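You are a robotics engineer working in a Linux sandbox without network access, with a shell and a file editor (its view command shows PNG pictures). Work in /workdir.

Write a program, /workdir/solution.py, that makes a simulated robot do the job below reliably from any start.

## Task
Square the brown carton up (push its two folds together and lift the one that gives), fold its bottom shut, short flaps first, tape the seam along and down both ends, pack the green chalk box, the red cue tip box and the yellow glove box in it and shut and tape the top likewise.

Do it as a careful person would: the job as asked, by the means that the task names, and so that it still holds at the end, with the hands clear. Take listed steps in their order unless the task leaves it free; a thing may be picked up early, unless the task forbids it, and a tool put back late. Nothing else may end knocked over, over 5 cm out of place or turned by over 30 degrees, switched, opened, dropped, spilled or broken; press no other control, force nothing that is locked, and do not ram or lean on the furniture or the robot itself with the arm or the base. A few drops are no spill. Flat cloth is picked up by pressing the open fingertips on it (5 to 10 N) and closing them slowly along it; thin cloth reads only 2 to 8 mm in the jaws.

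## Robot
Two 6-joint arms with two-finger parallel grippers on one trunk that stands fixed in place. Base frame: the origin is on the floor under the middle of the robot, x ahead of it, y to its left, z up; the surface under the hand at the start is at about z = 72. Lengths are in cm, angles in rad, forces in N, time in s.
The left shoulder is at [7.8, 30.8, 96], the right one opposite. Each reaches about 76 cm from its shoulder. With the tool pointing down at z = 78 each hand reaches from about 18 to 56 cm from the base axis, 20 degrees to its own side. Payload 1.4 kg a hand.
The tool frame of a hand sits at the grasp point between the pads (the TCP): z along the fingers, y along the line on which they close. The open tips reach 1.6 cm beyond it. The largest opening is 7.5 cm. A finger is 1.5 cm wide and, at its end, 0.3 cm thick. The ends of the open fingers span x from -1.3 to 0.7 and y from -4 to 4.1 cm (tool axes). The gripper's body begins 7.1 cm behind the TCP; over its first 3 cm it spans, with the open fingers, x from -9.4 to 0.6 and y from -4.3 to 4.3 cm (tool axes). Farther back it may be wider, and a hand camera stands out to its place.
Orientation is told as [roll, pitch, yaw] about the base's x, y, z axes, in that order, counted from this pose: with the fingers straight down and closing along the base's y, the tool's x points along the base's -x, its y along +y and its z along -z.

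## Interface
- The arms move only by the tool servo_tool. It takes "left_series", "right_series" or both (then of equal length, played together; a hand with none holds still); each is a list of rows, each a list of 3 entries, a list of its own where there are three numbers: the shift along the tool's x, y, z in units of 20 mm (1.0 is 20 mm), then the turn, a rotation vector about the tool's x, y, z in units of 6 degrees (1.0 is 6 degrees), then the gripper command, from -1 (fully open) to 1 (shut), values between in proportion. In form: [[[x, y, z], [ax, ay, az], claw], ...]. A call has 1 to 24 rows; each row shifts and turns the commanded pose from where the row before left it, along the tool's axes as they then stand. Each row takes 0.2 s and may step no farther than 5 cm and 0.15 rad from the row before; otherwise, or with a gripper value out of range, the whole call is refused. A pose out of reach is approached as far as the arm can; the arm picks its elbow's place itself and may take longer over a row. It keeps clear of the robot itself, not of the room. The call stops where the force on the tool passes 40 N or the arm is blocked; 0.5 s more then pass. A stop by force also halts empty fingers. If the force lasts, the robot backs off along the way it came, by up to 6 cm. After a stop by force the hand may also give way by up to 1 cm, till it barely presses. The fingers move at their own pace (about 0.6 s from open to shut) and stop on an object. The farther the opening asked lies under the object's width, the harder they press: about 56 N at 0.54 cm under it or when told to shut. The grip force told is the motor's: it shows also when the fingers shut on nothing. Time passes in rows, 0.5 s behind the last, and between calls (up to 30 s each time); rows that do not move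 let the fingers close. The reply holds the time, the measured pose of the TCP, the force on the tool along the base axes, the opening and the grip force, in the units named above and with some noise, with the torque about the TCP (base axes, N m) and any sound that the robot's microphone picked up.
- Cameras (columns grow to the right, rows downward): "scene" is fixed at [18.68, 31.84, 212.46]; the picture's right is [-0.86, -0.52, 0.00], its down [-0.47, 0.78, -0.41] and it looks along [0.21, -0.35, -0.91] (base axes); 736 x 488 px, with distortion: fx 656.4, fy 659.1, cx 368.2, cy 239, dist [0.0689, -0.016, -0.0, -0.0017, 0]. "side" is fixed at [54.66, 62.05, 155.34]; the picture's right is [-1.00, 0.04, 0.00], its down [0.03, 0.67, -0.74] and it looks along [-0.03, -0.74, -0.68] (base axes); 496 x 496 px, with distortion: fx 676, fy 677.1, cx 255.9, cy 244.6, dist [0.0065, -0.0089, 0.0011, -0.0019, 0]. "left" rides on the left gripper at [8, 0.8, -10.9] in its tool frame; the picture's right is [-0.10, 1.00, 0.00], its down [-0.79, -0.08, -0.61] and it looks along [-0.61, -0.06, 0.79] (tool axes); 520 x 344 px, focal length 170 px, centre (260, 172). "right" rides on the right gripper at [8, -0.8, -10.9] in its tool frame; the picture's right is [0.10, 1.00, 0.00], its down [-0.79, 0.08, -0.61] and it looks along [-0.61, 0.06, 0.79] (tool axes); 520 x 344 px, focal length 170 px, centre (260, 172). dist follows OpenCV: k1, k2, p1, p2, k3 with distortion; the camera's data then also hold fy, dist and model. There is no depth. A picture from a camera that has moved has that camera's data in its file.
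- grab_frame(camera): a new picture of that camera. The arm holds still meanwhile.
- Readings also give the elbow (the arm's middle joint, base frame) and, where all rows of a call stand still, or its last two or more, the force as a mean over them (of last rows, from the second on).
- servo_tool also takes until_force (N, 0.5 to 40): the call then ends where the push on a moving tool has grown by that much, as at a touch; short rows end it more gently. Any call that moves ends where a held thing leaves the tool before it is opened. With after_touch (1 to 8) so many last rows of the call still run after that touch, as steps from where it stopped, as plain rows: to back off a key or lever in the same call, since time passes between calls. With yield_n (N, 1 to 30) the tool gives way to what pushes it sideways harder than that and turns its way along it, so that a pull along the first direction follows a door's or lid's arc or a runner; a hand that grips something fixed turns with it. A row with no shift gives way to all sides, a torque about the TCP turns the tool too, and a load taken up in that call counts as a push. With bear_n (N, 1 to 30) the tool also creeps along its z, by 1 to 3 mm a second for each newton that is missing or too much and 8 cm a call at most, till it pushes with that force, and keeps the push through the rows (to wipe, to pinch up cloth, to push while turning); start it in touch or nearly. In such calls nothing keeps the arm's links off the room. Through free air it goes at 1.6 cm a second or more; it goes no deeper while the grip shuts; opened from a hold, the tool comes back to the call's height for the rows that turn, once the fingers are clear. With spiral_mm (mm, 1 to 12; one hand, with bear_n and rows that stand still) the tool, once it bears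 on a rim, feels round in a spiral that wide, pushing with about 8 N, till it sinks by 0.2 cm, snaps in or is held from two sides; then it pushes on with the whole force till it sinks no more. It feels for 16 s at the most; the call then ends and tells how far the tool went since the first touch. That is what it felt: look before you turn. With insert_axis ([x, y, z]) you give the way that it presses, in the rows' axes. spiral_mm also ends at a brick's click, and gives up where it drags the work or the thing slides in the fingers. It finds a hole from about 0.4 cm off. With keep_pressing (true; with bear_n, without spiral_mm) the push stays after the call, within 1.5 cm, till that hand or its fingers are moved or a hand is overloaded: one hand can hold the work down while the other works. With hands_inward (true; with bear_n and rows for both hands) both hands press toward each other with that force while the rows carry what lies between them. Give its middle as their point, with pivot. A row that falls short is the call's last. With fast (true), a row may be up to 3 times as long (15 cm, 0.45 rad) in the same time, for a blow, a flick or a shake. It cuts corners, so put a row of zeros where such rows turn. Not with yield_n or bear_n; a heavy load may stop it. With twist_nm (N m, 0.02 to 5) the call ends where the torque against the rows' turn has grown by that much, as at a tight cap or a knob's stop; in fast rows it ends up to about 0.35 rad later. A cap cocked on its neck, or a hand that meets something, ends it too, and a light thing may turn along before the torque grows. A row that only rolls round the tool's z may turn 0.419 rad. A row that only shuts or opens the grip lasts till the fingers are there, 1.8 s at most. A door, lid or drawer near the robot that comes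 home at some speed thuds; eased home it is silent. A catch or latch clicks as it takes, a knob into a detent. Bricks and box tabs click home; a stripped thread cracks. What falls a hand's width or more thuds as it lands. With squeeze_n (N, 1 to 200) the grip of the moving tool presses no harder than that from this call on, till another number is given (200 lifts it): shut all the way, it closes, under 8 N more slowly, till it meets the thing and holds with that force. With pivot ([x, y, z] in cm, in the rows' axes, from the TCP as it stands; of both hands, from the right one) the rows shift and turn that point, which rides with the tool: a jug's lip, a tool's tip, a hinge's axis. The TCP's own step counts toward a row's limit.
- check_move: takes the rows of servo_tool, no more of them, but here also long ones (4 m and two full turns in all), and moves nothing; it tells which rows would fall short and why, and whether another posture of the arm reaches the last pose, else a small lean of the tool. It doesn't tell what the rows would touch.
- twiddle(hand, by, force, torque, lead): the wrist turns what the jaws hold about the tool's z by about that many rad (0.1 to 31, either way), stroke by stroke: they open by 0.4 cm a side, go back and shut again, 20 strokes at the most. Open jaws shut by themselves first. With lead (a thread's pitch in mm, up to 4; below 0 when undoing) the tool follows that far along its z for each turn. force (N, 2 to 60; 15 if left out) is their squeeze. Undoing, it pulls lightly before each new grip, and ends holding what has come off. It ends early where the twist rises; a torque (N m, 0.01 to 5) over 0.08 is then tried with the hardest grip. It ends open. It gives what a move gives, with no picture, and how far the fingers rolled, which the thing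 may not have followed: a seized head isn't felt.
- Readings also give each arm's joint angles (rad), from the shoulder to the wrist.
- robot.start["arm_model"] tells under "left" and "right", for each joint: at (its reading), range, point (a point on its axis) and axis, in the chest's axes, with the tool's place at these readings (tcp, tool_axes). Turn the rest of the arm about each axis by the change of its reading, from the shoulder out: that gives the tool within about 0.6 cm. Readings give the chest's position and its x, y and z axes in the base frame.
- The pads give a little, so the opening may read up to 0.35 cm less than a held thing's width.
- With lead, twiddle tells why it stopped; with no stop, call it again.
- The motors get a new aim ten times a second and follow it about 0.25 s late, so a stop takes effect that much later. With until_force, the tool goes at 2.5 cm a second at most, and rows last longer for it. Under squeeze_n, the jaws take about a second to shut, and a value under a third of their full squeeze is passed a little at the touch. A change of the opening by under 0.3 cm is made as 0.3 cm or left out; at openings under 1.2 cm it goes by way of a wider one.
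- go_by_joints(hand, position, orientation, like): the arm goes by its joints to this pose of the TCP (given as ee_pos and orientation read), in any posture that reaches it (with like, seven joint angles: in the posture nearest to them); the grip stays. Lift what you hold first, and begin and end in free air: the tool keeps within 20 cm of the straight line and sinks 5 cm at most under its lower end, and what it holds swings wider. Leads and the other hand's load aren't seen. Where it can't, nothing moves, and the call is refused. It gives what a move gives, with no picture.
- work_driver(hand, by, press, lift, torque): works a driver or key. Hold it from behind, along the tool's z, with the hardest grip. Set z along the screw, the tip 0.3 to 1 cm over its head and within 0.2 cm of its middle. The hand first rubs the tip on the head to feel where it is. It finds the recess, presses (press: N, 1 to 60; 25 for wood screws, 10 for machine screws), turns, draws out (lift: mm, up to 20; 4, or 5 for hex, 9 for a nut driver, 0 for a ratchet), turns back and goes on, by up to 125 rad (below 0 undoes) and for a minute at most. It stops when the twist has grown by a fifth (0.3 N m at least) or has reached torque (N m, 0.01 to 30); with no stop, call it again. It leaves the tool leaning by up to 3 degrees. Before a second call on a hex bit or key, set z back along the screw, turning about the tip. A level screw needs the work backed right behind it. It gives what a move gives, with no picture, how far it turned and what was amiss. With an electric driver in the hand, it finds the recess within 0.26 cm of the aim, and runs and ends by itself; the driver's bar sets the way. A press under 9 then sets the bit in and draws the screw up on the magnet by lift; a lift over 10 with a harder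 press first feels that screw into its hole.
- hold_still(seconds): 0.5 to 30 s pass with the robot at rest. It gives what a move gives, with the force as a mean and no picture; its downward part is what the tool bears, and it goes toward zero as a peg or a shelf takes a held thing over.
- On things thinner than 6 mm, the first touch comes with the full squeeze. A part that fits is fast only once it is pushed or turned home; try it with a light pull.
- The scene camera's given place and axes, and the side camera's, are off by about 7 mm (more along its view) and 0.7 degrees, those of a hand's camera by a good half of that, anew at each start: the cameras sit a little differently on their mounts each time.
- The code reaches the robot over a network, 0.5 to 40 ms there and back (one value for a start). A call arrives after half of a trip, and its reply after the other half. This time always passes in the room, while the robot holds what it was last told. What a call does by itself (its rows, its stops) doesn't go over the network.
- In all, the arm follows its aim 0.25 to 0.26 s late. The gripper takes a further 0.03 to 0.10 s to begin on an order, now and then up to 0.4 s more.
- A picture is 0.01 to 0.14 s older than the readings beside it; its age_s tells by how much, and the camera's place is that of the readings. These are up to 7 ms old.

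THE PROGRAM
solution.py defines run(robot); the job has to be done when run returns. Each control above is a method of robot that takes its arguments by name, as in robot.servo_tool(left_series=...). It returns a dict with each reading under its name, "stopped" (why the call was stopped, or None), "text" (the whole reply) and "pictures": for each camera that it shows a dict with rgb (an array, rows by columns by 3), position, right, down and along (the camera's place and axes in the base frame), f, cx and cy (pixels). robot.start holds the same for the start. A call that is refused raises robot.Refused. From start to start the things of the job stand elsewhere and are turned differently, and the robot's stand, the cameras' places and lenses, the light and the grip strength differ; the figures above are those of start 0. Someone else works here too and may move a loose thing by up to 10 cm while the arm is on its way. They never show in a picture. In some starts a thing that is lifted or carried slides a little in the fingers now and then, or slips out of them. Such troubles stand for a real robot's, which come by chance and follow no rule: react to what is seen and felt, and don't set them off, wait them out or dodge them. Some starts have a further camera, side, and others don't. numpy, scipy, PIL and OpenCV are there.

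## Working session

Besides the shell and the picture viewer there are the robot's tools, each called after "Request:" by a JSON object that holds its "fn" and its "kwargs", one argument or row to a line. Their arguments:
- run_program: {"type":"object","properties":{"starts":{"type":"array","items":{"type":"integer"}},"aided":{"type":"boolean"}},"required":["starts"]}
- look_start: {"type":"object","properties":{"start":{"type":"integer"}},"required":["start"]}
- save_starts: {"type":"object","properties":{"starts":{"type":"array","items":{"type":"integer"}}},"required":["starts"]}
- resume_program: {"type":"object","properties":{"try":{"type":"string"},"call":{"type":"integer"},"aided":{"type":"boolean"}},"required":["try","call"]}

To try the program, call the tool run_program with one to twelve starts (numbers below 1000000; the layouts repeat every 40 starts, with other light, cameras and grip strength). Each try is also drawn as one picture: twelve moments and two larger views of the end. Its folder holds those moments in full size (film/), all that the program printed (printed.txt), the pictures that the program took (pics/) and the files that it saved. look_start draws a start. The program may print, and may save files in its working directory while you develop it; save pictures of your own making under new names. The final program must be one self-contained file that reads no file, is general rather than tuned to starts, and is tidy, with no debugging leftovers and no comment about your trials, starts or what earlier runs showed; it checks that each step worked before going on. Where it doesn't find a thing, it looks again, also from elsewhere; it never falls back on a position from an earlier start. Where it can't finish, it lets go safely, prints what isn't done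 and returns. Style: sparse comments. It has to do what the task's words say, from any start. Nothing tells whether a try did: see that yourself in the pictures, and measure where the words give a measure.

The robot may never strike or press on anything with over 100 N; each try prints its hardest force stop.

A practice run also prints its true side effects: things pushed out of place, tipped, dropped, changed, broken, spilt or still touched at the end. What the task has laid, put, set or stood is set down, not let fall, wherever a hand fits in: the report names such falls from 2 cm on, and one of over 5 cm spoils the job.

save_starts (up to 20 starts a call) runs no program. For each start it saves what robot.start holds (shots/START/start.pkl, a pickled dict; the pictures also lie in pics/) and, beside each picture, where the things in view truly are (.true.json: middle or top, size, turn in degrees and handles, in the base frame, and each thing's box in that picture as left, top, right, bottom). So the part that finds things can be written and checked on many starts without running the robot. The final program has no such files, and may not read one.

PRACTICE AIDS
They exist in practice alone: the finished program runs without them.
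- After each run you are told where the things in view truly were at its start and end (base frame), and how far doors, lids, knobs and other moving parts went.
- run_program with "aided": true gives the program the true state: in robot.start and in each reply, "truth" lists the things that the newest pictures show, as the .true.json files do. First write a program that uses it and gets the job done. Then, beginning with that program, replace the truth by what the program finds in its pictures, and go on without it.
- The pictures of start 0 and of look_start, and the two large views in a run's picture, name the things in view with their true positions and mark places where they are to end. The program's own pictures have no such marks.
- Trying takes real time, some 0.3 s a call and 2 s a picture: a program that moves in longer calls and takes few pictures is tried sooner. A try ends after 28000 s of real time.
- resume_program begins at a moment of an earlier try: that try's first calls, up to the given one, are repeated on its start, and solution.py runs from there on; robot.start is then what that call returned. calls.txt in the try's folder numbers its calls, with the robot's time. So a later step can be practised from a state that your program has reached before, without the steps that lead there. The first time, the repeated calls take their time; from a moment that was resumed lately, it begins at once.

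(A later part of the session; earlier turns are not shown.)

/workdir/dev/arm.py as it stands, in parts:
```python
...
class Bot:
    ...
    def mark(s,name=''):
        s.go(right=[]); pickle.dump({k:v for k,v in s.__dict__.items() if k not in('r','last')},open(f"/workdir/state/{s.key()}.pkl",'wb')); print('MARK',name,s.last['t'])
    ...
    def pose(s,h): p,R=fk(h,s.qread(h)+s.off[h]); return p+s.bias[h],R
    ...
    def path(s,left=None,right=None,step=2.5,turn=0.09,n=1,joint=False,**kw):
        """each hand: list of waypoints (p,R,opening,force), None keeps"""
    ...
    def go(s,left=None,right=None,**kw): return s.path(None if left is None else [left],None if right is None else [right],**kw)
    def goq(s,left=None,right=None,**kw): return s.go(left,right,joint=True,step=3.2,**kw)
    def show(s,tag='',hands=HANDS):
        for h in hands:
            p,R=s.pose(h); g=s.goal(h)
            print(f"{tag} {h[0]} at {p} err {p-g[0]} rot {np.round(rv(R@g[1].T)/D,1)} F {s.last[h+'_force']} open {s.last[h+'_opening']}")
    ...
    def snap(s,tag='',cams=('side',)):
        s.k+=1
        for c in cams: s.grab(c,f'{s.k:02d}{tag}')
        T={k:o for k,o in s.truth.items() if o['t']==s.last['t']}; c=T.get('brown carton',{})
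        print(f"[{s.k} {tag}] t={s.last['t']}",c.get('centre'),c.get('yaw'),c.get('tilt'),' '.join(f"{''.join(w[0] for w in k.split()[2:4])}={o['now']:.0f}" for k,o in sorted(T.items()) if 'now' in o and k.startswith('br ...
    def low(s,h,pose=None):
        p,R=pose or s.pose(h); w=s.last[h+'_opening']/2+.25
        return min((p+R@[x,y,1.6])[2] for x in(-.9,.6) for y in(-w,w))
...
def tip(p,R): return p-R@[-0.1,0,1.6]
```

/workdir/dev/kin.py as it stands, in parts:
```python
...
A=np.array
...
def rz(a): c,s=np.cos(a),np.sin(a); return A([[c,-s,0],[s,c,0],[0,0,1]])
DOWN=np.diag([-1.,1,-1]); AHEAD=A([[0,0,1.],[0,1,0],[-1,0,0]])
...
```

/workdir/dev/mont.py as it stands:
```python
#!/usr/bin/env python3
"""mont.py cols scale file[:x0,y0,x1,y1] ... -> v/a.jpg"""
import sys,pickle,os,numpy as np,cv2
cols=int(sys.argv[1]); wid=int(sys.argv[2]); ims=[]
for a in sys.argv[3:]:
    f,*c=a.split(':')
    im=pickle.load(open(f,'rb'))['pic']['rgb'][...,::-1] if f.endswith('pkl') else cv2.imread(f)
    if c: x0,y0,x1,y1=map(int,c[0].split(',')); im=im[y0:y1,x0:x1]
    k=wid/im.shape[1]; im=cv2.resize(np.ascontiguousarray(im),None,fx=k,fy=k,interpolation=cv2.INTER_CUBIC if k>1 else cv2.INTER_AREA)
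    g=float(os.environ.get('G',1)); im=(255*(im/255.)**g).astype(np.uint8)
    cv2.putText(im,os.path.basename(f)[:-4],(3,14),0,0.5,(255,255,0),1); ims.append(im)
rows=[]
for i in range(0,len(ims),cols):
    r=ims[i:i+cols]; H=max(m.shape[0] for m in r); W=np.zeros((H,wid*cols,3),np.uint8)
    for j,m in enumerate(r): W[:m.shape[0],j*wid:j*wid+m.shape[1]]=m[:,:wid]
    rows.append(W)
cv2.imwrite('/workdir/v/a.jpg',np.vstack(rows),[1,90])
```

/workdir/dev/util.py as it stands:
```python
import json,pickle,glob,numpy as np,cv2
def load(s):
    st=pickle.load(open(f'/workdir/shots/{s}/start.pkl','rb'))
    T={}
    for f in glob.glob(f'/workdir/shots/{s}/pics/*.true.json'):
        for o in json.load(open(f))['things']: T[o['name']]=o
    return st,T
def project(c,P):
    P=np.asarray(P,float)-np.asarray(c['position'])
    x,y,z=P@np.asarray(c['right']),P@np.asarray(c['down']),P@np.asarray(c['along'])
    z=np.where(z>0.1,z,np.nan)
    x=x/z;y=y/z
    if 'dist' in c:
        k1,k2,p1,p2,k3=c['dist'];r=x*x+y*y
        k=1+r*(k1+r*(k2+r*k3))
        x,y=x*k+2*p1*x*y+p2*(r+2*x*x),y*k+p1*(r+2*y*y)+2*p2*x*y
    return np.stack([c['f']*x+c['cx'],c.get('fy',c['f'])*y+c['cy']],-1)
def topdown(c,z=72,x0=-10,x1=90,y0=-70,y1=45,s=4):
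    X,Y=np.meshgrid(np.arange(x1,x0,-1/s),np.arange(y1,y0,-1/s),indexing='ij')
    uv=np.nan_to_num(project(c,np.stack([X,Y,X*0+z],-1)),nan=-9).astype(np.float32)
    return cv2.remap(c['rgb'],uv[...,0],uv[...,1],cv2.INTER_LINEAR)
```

```bash
cd /workdir
ls runs/00[1-8]*/ | grep -v "^c[0-9]" | tr '\n' ' ' | cut -c1-1500; python3 - <<'EOF'
import sys; sys.path.insert(0,'dev')
from util import *
from kin import *
for s in range(40):
    st,T=load(s); g=T.get('red tape gun'); c=T['brown carton']; L=T.get('carton leaflet')
    if g:
        R=rz(np.radians(g['yaw'])); root=g['centre']+R@[-5,-1.7,0]; roll=g['centre']+R@[3,.9,0]
        print(s,'gun',g['centre'][:2],g['yaw'],'root',root[:2].round(),'roll',roll[:2].round(),'| carton',c['centre'][:2],c['yaw'],'| L',L and L['centre'][:2])
    else: print(s,'no gun',c['centre'][:2],c['yaw'],L and L['centre'][:2])
EOF
```

```text
runs/003_start10/: calls.txt film film.png g1_right.pkl g1_scene.pkl g2_right.pkl g3_right.pkl g4_right.pkl g4_side.pkl pics printed.txt solution.py  runs/004_start2/: calls.txt film film.png g0_right.pkl g1_right.pkl g2_right.pkl g3_right.pkl pics printed.txt solution.py  runs/005_start10/: calls.txt film film.png pics printed.txt s_scene.pkl s_side.pkl sfm.pkl solution.py  runs/005_start2/: calls.txt film film.png kp.pkl pics printed.txt s_scene.pkl s_side.pkl sfm.pkl solution.py  runs/006_start2/: calls.txt f0_left.pkl f1_left.pkl f1_side.pkl f2_left.pkl f2_side.pkl film film.png pics printed.txt solution.py  runs/007_start2/: calls.txt f1_scene.pkl f1_side.pkl f2_scene.pkl f2_side.pkl film film.png pics printed.txt solution.py  runs/008_start2/: calls.txt chk.pkl film film.png pics printed.txt solution.py 
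0 gun [17.5, -49.2] -21.0 root [ 12. -49.] roll [ 21. -49.] | carton [50.3, -22.5] -154.0 | L [72.9, -39.4]
1 gun [22.0, -46.0] -46.0 root [ 17. -44.] roll [ 25. -48.] | carton [45.4, -18.8] -119.0 | L [61.0, -54.1]
2 gun [19.7, -24.6] -45.0 root [ 15. -22.] roll [ 22. -26.] | carton [49.1, -1.1] -135.0 | L None
3 gun [15.5, -43.2] -37.0 root [ 10. -42.] roll [ 18. -44.] | carton [43.2, -15.0] -128.0 | L [55.9, -42.1]
4 gun [18.0, -47.7] -64.0 root [ 14. -44.] roll [ 20. -50.] | carton [47.6, -15.5] -171.0 | L [62.3, -40.7]
5 gun [18.0, -41.7] -48.0 root [ 13. -39.] roll [ 21. -43.] | carton [38.3, -12.5] -145.0 | L [56.7, -29.1]
6 gun [15.9, -45.0] -41.0 root [ 11. -43.] roll [ 19. -46.] | carton [38.7, -17.7] -162.0 | L [62.0, -42.8]
7 gun [22.8, -48.4] -53.0 root [ 18. -45.] roll [ 25. -50.] | carton [39.1, -14.1] -128.0 | L None
8 gun [15.6, -36.4] -53.0 root [ 11. -33.] roll [ 18. -38.] | carton [39.7, -12.9] -150.0 | L [52.5, -45.0]
9 gun [16.6, -47.3] -46.0 root [ 12. -45.] roll [ 19. -49.] | carton [33.9, -9.4] -118.0 | L [56.7, -34.4]
10 gun [28.0, -43.5] -37.0 root [ 23. -42.] roll [ 31. -45.] | carton [50.4, -13.1] -128.0 | L [75.8, -37.8]
11 gun [12.6, -38.8] -45.0 root [  8. -36.] roll [ 15. -40.] | carton [42.1, -15.2] -135.0 | L [60.7, -44.5]
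12 gun [16.6, -44.2] -40.0 root [ 12. -42.] roll [ 19. -45.] | carton [50.7, -24.5] -129.0 | L [65.7, -44.1]
13 gun [10.9, -32.0] -23.0 root [  6. -32.] roll [ 14. -32.] | carton [36.6, -1.5] -145.0 | L [50.0, -39.2]
14 gun [5.7, -36.5] -60.0 root [  2. -33.] roll [  8. -39.] | carton [37.5, -13.4] -143.0 | L [43.7, -42.6]
15 gun [19.1, -46.4] -40.0 root [ 14. -44.] roll [ 22. -48.] | carton [33.0, -19.6] -162.0 | L [56.5, -49.7]
16 gun [14.8, -44.2] -40.0 root [ 10. -42.] roll [ 18. -45.] | carton [43.7, -22.2] -166.0 | L NoneTraceback (most recent call last):
  File "<stdin>", line 5, in <module>
KeyError: 'brown carton'
```

```bash
cd /workdir; python3 dev/mont.py 2 700 runs/004_start2/g0_right.pkl runs/004_start2/g1_right.pkl runs/004_start2/g2_right.pkl runs/004_start2/g3_right.pkl runs/003_start10/g1_right.pkl runs/003_start10/g2_right.pkl runs/003_start10/g3_right.pkl runs/003_start10/g4_right.pkl; python3 - <<'EOF'
import sys; sys.path.insert(0,'dev')
from util import *
from kin import *
for s in range(17,40):
    st,T=load(s); g=T.get('red tape gun'); c=T.get('brown carton',{'centre':[0,0],'yaw':0}); L=T.get('carton leaflet')
    if g:
        R=rz(np.radians(g['yaw'])); root=g['centre']+R@[-5,-1.7,0]; roll=g['centre']+R@[3,.9,0]
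        print(s,'gun',g['centre'][:2],g['yaw'],'root',root[:2].round(),'roll',roll[:2].round(),'| carton',c['centre'][:2],c['yaw'],'| L',L and L['centre'][:2])
    else: print(s,'no gun',c['centre'][:2],c['yaw'],L and L['centre'][:2])
EOF
```

```text
17 gun [19.0, -38.1] -36.0 root [ 14. -37.] roll [ 22. -39.] | carton [0, 0] 0 | L [52.6, -44.4]
18 gun [30.4, -40.3] -64.0 root [ 27. -37.] roll [ 33. -43.] | carton [43.5, -7.3] -125.0 | L None
19 gun [13.7, -40.5] -53.0 root [  9. -38.] roll [ 16. -42.] | carton [41.2, -9.9] -129.0 | L [55.8, -34.2]
20 gun [11.9, -34.1] -51.0 root [  7. -31.] roll [ 14. -36.] | carton [46.3, -10.2] -137.0 | L [65.3, -29.5]
21 gun [17.9, -35.7] -41.0 root [ 13. -34.] roll [ 21. -37.] | carton [50.2, -11.1] -124.0 | L None
22 gun [19.8, -34.4] -23.0 root [ 15. -34.] roll [ 23. -35.] | carton [47.2, -11.1] -130.0 | L None
23 gun [24.4, -40.1] -64.0 root [ 21. -36.] roll [ 27. -42.] | carton [41.6, -5.2] -111.0 | L [66.8, -31.2]
24 gun [19.2, -27.9] -70.0 root [ 16. -24.] roll [ 21. -30.] | carton [50.5, -3.6] -156.0 | L [63.8, -35.5]
25 gun [21.1, -37.3] -40.0 root [ 16. -35.] roll [ 24. -39.] | carton [41.0, -1.2] -159.0 | L [64.6, -28.8]
26 gun [18.1, -38.8] -57.0 root [ 14. -36.] roll [ 20. -41.] | carton [37.1, -4.6] -145.0 | L [61.0, -33.9]
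27 gun [15.2, -35.4] -41.0 root [ 10. -33.] roll [ 18. -37.] | carton [42.7, -15.6] -150.0 | L [69.1, -37.2]
28 gun [13.8, -44.3] -22.0 root [  9. -44.] roll [ 17. -45.] | carton [30.7, -6.8] -137.0 | L [53.5, -33.5]
29 gun [20.2, -29.4] -50.0 root [ 16. -27.] roll [ 23. -31.] | carton [42.0, -3.3] -157.0 | L [60.7, -29.3]
30 gun [8.5, -38.0] -43.0 root [  4. -36.] roll [ 11. -39.] | carton [39.9, -10.7] -158.0 | L [51.0, -36.0]
31 gun [13.4, -37.9] -60.0 root [  9. -34.] roll [ 16. -40.] | carton [34.1, -11.4] -141.0 | L [60.6, -38.9]
32 gun [18.2, -37.6] -69.0 root [ 15. -34.] roll [ 20. -40.] | carton [42.2, -7.9] -127.0 | L None
33 gun [17.2, -38.7] -43.0 root [ 12. -37.] roll [ 20. -40.] | carton [39.3, -13.5] -143.0 | L [51.3, -49.7]
34 gun [25.3, -54.6] -33.0 root [ 20. -53.] roll [ 28. -55.] | carton [40.1, -26.9] -153.0 | L [67.1, -46.9]
35 gun [9.1, -35.2] -45.0 root [  4. -33.] roll [ 12. -37.] | carton [38.5, -11.7] -135.0 | L [57.2, -40.9]
36 gun [19.8, -50.8] -60.0 root [ 16. -47.] roll [ 22. -53.] | carton [39.8, -19.3] -144.0 | L [56.7, -56.7]
37 gun [19.0, -29.0] -33.0 root [ 14. -28.] roll [ 22. -30.] | carton [45.4, -3.1] -119.0 | L [69.4, -28.1]
38 gun [19.0, -32.5] -36.0 root [ 14. -31.] roll [ 22. -34.] | carton [33.1, -2.6] -123.0 | L None
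39 gun [16.7, -28.4] -61.0 root [ 13. -25.] roll [ 19. -31.] | carton [48.4, 1.5] -151.0 | L [58.9, -29.5]
```

View /workdir/v/a.jpg

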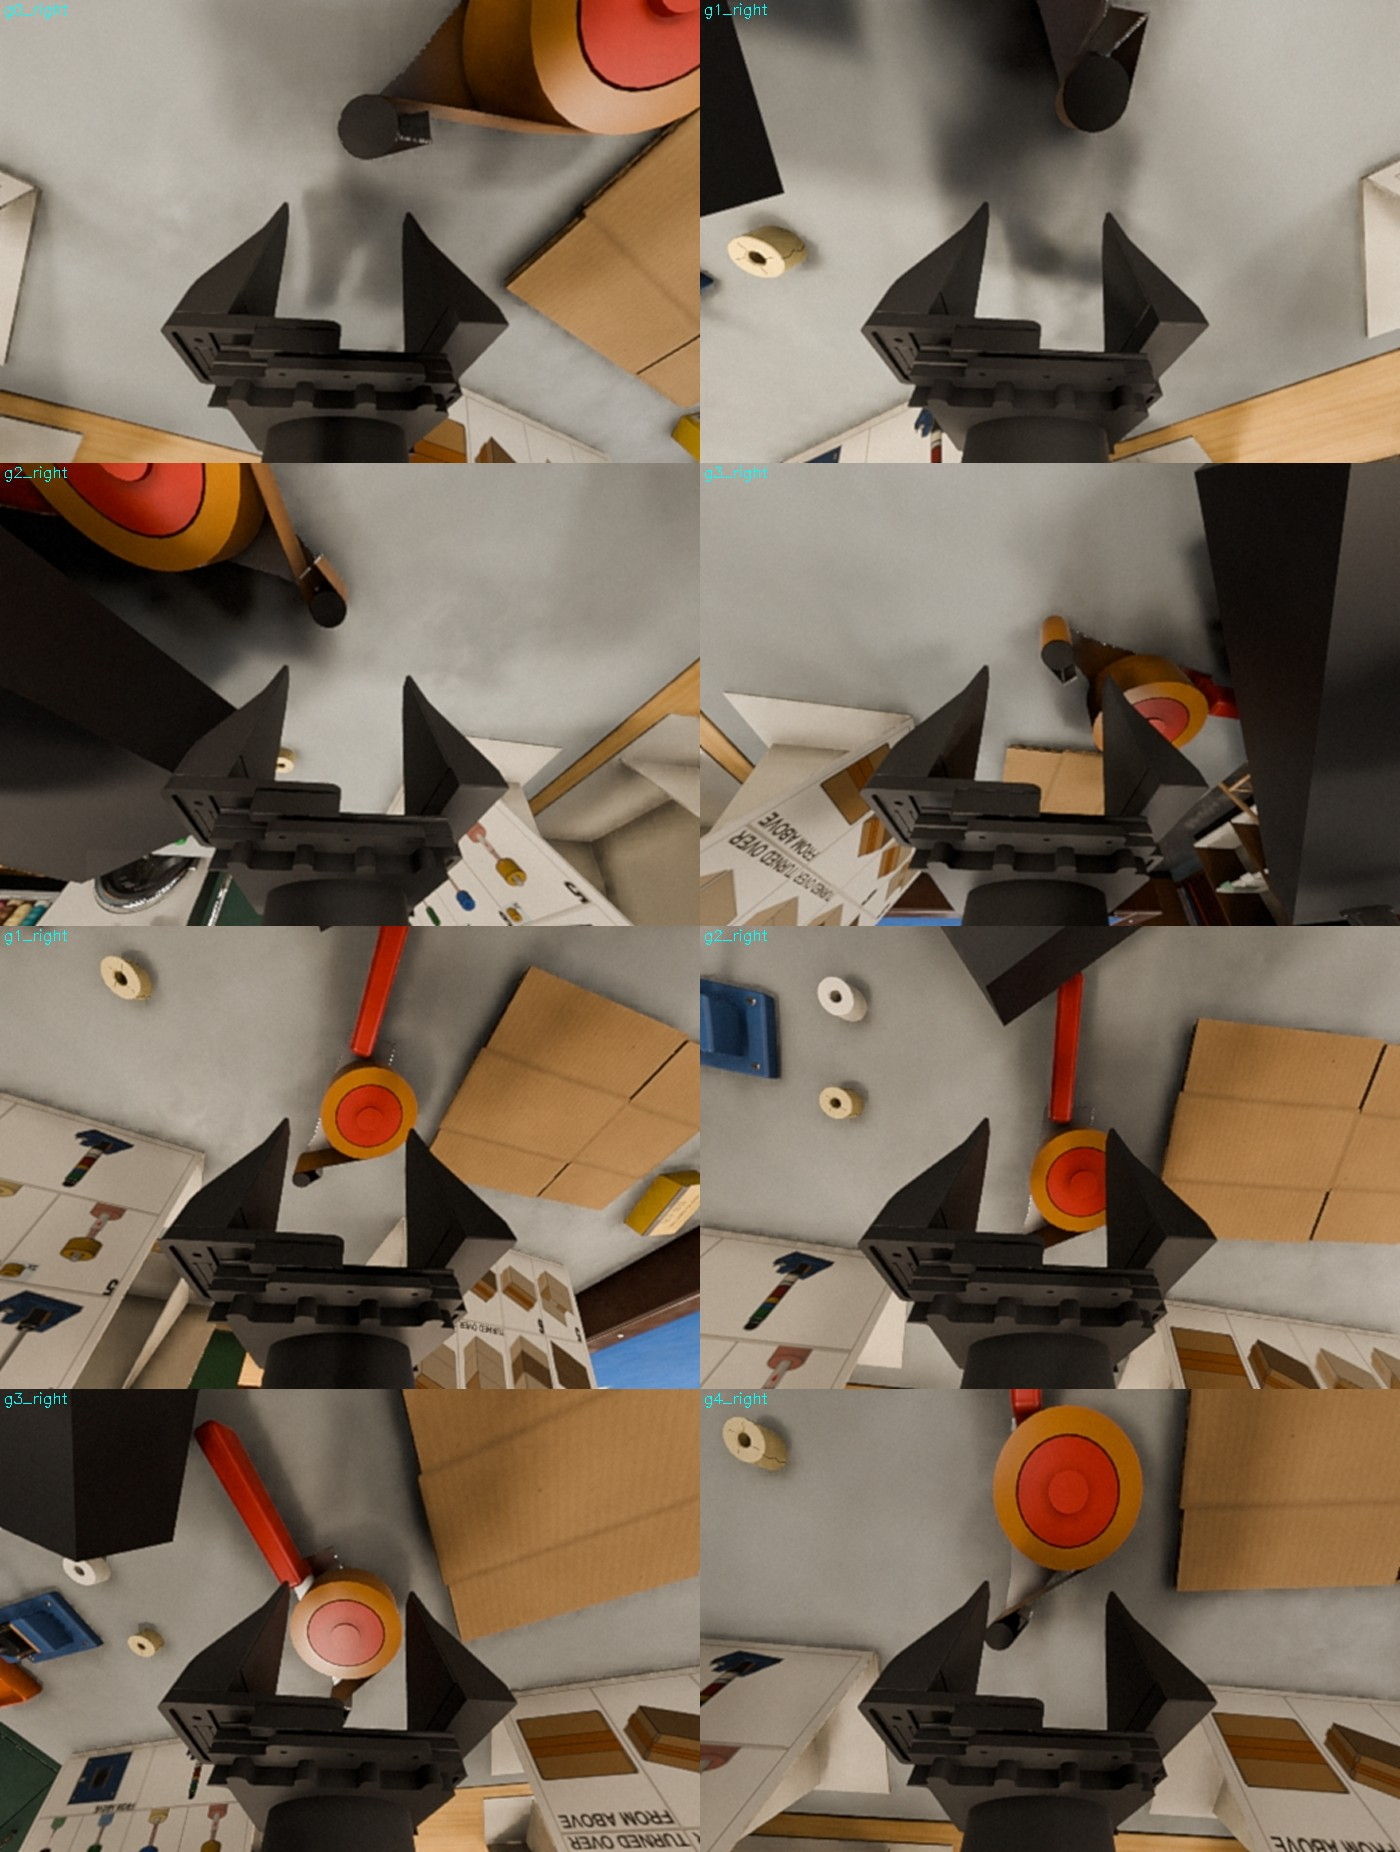

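```bash
cd /workdir
cat >> dev/arm.py <<'EOF'
def gunpose(b):
    g=b.truth['red tape gun']; return A(g['centre']),rz(g['yaw']*D)
def gunsay(b,tag=''):
    g=b.truth['red tape gun']; print('   gun',tag,g['t'],g['centre'],g['yaw'],g['tilt'],g.get('handles'))
EOF
cat > solution.py <<'EOF'
import sys,os,time
sys.path.insert(0,'/workdir/dev')
from arm import *
def run(robot):
    b=Bot(robot); b.snap(); g,G=gunpose(b); roll=g+G@[3,.9,0]; roll[2]=77.4
    def at(p,yaw): R=rz(yaw*D)@DOWN; return [tip(A(p,float),R),R]
    b.goq(right=at(roll+3*Z,75)+[6.]); b.show('above',['right']); b.snap(cams=('side','right'))
    b.go(right=at(roll+.3*Z,75),step=.6); b.go(right=at(roll,75)+[None,-8*Z],step=.5); b.show('press',['right']); print(b.low('right'))
    for k in (1,2,3,4):
        b.go(right=at(roll+A([5,-18,0])*k/4,75-45*k/4),step=1); b.show(k,['right']); b.snap(); gunsay(b)
    b.go(right=[b.pose('right')[0]+4*Z,b.pose('right')[1],None,0*Z]); b.snap(cams=('side','right')); gunsay(b); b.mark()
EOF
```

```text
(no output)
```

Request:
{"fn": "run_program", "kwargs": {
  "starts": [2],
  "aided": true
}}

```text
start 2: the program ran to its end; ended at 16 s after 18 calls; force stops 0; side effects: none; picture: runs/022_start2/film.png
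truly, at the start (base frame, cm): brown carton middle [49.1, -1.1, 72.2], turned -135.0 degrees; green chalk box middle [50.1, 25.5, 73.4], turned 30.0 degrees; brown carton inside top [46.0, 2.1, 79.8], turned -135.0 degrees; red cue tip box middle [65.9, 17.1, 73.5], turned -142.0 degrees; yellow glove box middle [70.9, 5.9, 73.7], turned -83.0 degrees; brown carton back bottom flap middle [32.3, -5.4, 73.1], turned to 0.0 degrees (shut 90.0, open 0.0); brown carton left bottom flap middle [45.6, 7.4, 72.8], turned to 0.0 degrees (shut 90.0, open 0.0); brown carton right bottom flap middle [30.1, -8.1, 72.4], turned to -0.0 degrees (shut 90.0, open 0.0); brown carton front bottom flap middle [42.9, 5.2, 72.2], turned to 0.0 degrees (shut 90.0, open 0.0); brown carton back wall middle [38.5, -11.7, 73.1], turned to 178.0 degrees (shut 90.0, open 0.0); red tape gun middle [19.7, -24.6, 74.9], turned -45.0 degrees; brown carton left wall middle [51.6, 1.4, 72.8], turned to 2.0 degrees (shut 90.0, open 0.0); brown carton back top flap middle [44.8, -17.9, 73.1], turned to 0.0 degrees (shut 90.0, open 0.0); brown carton front top flap middle [55.4, -7.3, 72.2], turned to 0.0 degrees (shut 90.0, open 0.0); brown carton left top flap middle [57.6, -4.6, 72.8], turned to 0.0 degrees (shut 90.0, open 0.0)
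truly, at the end (base frame, cm): brown carton middle [49.1, -1.1, 72.2], turned -135.0 degrees; green chalk box middle [50.1, 25.5, 73.4], turned 30.0 degrees; brown carton inside top [46.0, 2.1, 79.8], turned -135.0 degrees; red cue tip box middle [65.9, 17.1, 73.5], turned -142.0 degrees; yellow glove box middle [70.9, 5.9, 73.7], turned -83.0 degrees; red tape gun middle [25.7, -40.3, 74.9], turned -82.0 degrees; cracked collar middle [7.4, -51.3, 72.9], turned -135.0 degrees; brown carton left bottom flap middle [45.6, 7.4, 72.8], turned to 0.0 degrees (shut 90.0, open 0.0); brown carton front bottom flap middle [42.9, 5.2, 72.2], turned to 0.0 degrees (shut 90.0, open 0.0); brown carton right wall middle [36.0, -14.2, 72.4], turned to 2.0 degrees (shut 90.0, open 0.0); brown carton back top flap middle [44.8, -17.9, 73.1], turned to 0.0 degrees (shut 90.0, open 0.0); brown carton left wall middle [51.6, 1.4, 72.8], turned to 2.0 degrees (shut 90.0, open 0.0); brown carton back wall middle [38.5, -11.7, 73.1], turned to 178.0 degrees (shut 90.0, open 0.0); brown carton right bottom flap middle [30.1, -8.1, 72.4], turned to -0.0 degrees (shut 90.0, open 0.0); brown carton back bottom flap middle [32.3, -5.4, 73.1], turned to 0.0 degrees (shut 90.0, open 0.0); cue extension leaflet middle [17.9, -80.2, 85.3], turned -135.0 degrees
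truly, parts that move: brown carton back bottom flap turns from 90 (shut) to 0 (open) degrees: 0 at the start, 0 to 0 on the way, 0 at the end; brown carton left bottom flap turns from 90 (shut) to 0 (open) degrees: 0 at the start, 0 to 0 on the way, 0 at the end; brown carton right bottom flap turns from 90 (shut) to 0 (open) degrees: -0 at the start, -0 to -0 on the way, -0 at the end; brown carton front bottom flap turns from 90 (shut) to 0 (open) degrees: 0 at the start, 0 to 0 on the way, 0 at the end; brown carton back wall turns from 90 (shut) to 0 (open) degrees: 178 at the start, 178 to 178 on the way, 178 at the end; brown carton left wall turns from 90 (shut) to 0 (open) degrees: 2 at the start, 2 to 2 on the way, 2 at the end; brown carton back top flap turns from 90 (shut) to 0 (open) degrees: 0 at the start, 0 to 0 on the way, 0 at the end; brown carton front top flap turns from 90 (shut) to 0 (open) degrees: 0 at the start, 0 to 0 on the way, 0 at the end
[1 ] t=0.0 [49.1, -1.1, 72.2] -135.0 0 bb=0 bt=0 bw=178 fb=0 ft=0 lb=0 lt=0 lw=2 rb=-0
above r at [ 21.96 -26.4   82.17] err [-0.47 -0.22  0.17] rot [-0.5  1.2 -1.5] F [2.4, 3.8, -0.8] open 6.0
[2 ] t=3.6 [49.1, -1.1, 72.2] -135.0 0 bb=0 bt=0 bw=178 fb=0 ft=0 lb=0 lt=0 lw=2 rb=-0 rt=-0 rw=2
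press r at [ 22.26 -26.28  78.96] err [-0.17 -0.1  -0.04] rot [-0.1  0.4 -0.2] F [-0.4, 0.8, 9.4] open 6.0
77.33261185851222
1 r at [ 23.96 -30.3   78.97] err [ 0.29  0.38 -0.03] rot [ 0.8 -0.6  0.1] F [-4.1, 4.0, 7.8] open 5.96
[3 ] t=8.5 [49.1, -1.1, 72.2] -135.0 0 bb=0 bt=0 bw=178 fb=0 lb=0 lw=2 rb=-0 rt=-0 rw=2
   gun  8.5 [21.7, -28.2, 74.9] -54.0 0 [[14.8, -21.7, 74.9]]
2 r at [ 25.22 -34.8   79.01] err [0.32 0.36 0.01] rot [ 0.7 -0.4  0.2] F [-4.3, 3.8, 8.1] open 6.0
[4 ] t=10.0 [49.1, -1.1, 72.2] -135.0 0 bb=0 bt=0 bw=178 fb=0 lb=0 lw=2 rb=-0 rt=-0 rw=2
   gun  10.0 [23.2, -32.4, 74.9] -63.0 0 [[17.3, -24.9, 74.9]]
3 r at [ 26.11 -39.23  79.09] err [-0.02  0.42  0.09] rot [ 0.8 -0.1  0. ] F [-2.9, 4.3, 8.1] open 5.96
[5 ] t=11.6 [49.1, -1.1, 72.2] -135.0 0 bb=0 bt=0 bw=178 fb=0 lb=0 lt=0 lw=2 rb=-0 rt=-0 rw=2
   gun  11.6 [24.2, -36.6, 74.9] -71.0 0 [[19.5, -28.3, 74.9]]
4 r at [ 27.09 -43.34  79.19] err [-0.28  0.8   0.19] rot [1.  0.7 0.3] F [-2.9, 5.8, 10.2] open 5.96
[6 ] t=13.2 [49.1, -1.1, 72.2] -135.0 0 bb=0 bt=0 bw=178 fb=0 lb=0 lw=2 rb=-0 rt=-0 rw=2
   gun  13.2 [25.7, -40.3, 74.9] -82.0 0 [[22.6, -31.3, 74.9]]
[7 ] t=15.0 [49.1, -1.1, 72.2] -135.0 0 bb=0 bt=0 bw=178 fb=0 lb=0 lw=2 rb=-0 rt=-0 rw=2
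   gun  15.0 [25.7, -40.3, 74.9] -82.0 0 [[22.6, -31.3, 74.9]]
MARK  15.8
```

```bash
cd /workdir && ls runs | tail -30 && cat solution.py
```

```text
003_start10
004_start2
005_start10
005_start2
006_start2
007_start2
008_start2
009_start2
010_start2
011_start2
012_start2
013_start2
014_start2
015_start2
016_start2
017_start2
018_start2
019_start2
020_start2
021_start2
022_start2
import sys,os,time
sys.path.insert(0,'/workdir/dev')
from arm import *
def run(robot):
    b=Bot(robot); b.snap(); g,G=gunpose(b); roll=g+G@[3,.9,0]; roll[2]=77.4
    def at(p,yaw): R=rz(yaw*D)@DOWN; return [tip(A(p,float),R),R]
    b.goq(right=at(roll+3*Z,75)+[6.]); b.show('above',['right']); b.snap(cams=('side','right'))
    b.go(right=at(roll+.3*Z,75),step=.6); b.go(right=at(roll,75)+[None,-8*Z],step=.5); b.show('press',['right']); print(b.low('right'))
    for k in (1,2,3,4):
        b.go(right=at(roll+A([5,-18,0])*k/4,75-45*k/4),step=1); b.show(k,['right']); b.snap(); gunsay(b)
    b.go(right=[b.pose('right')[0]+4*Z,b.pose('right')[1],None,0*Z]); b.snap(cams=('side','right')); gunsay(b); b.mark()
```

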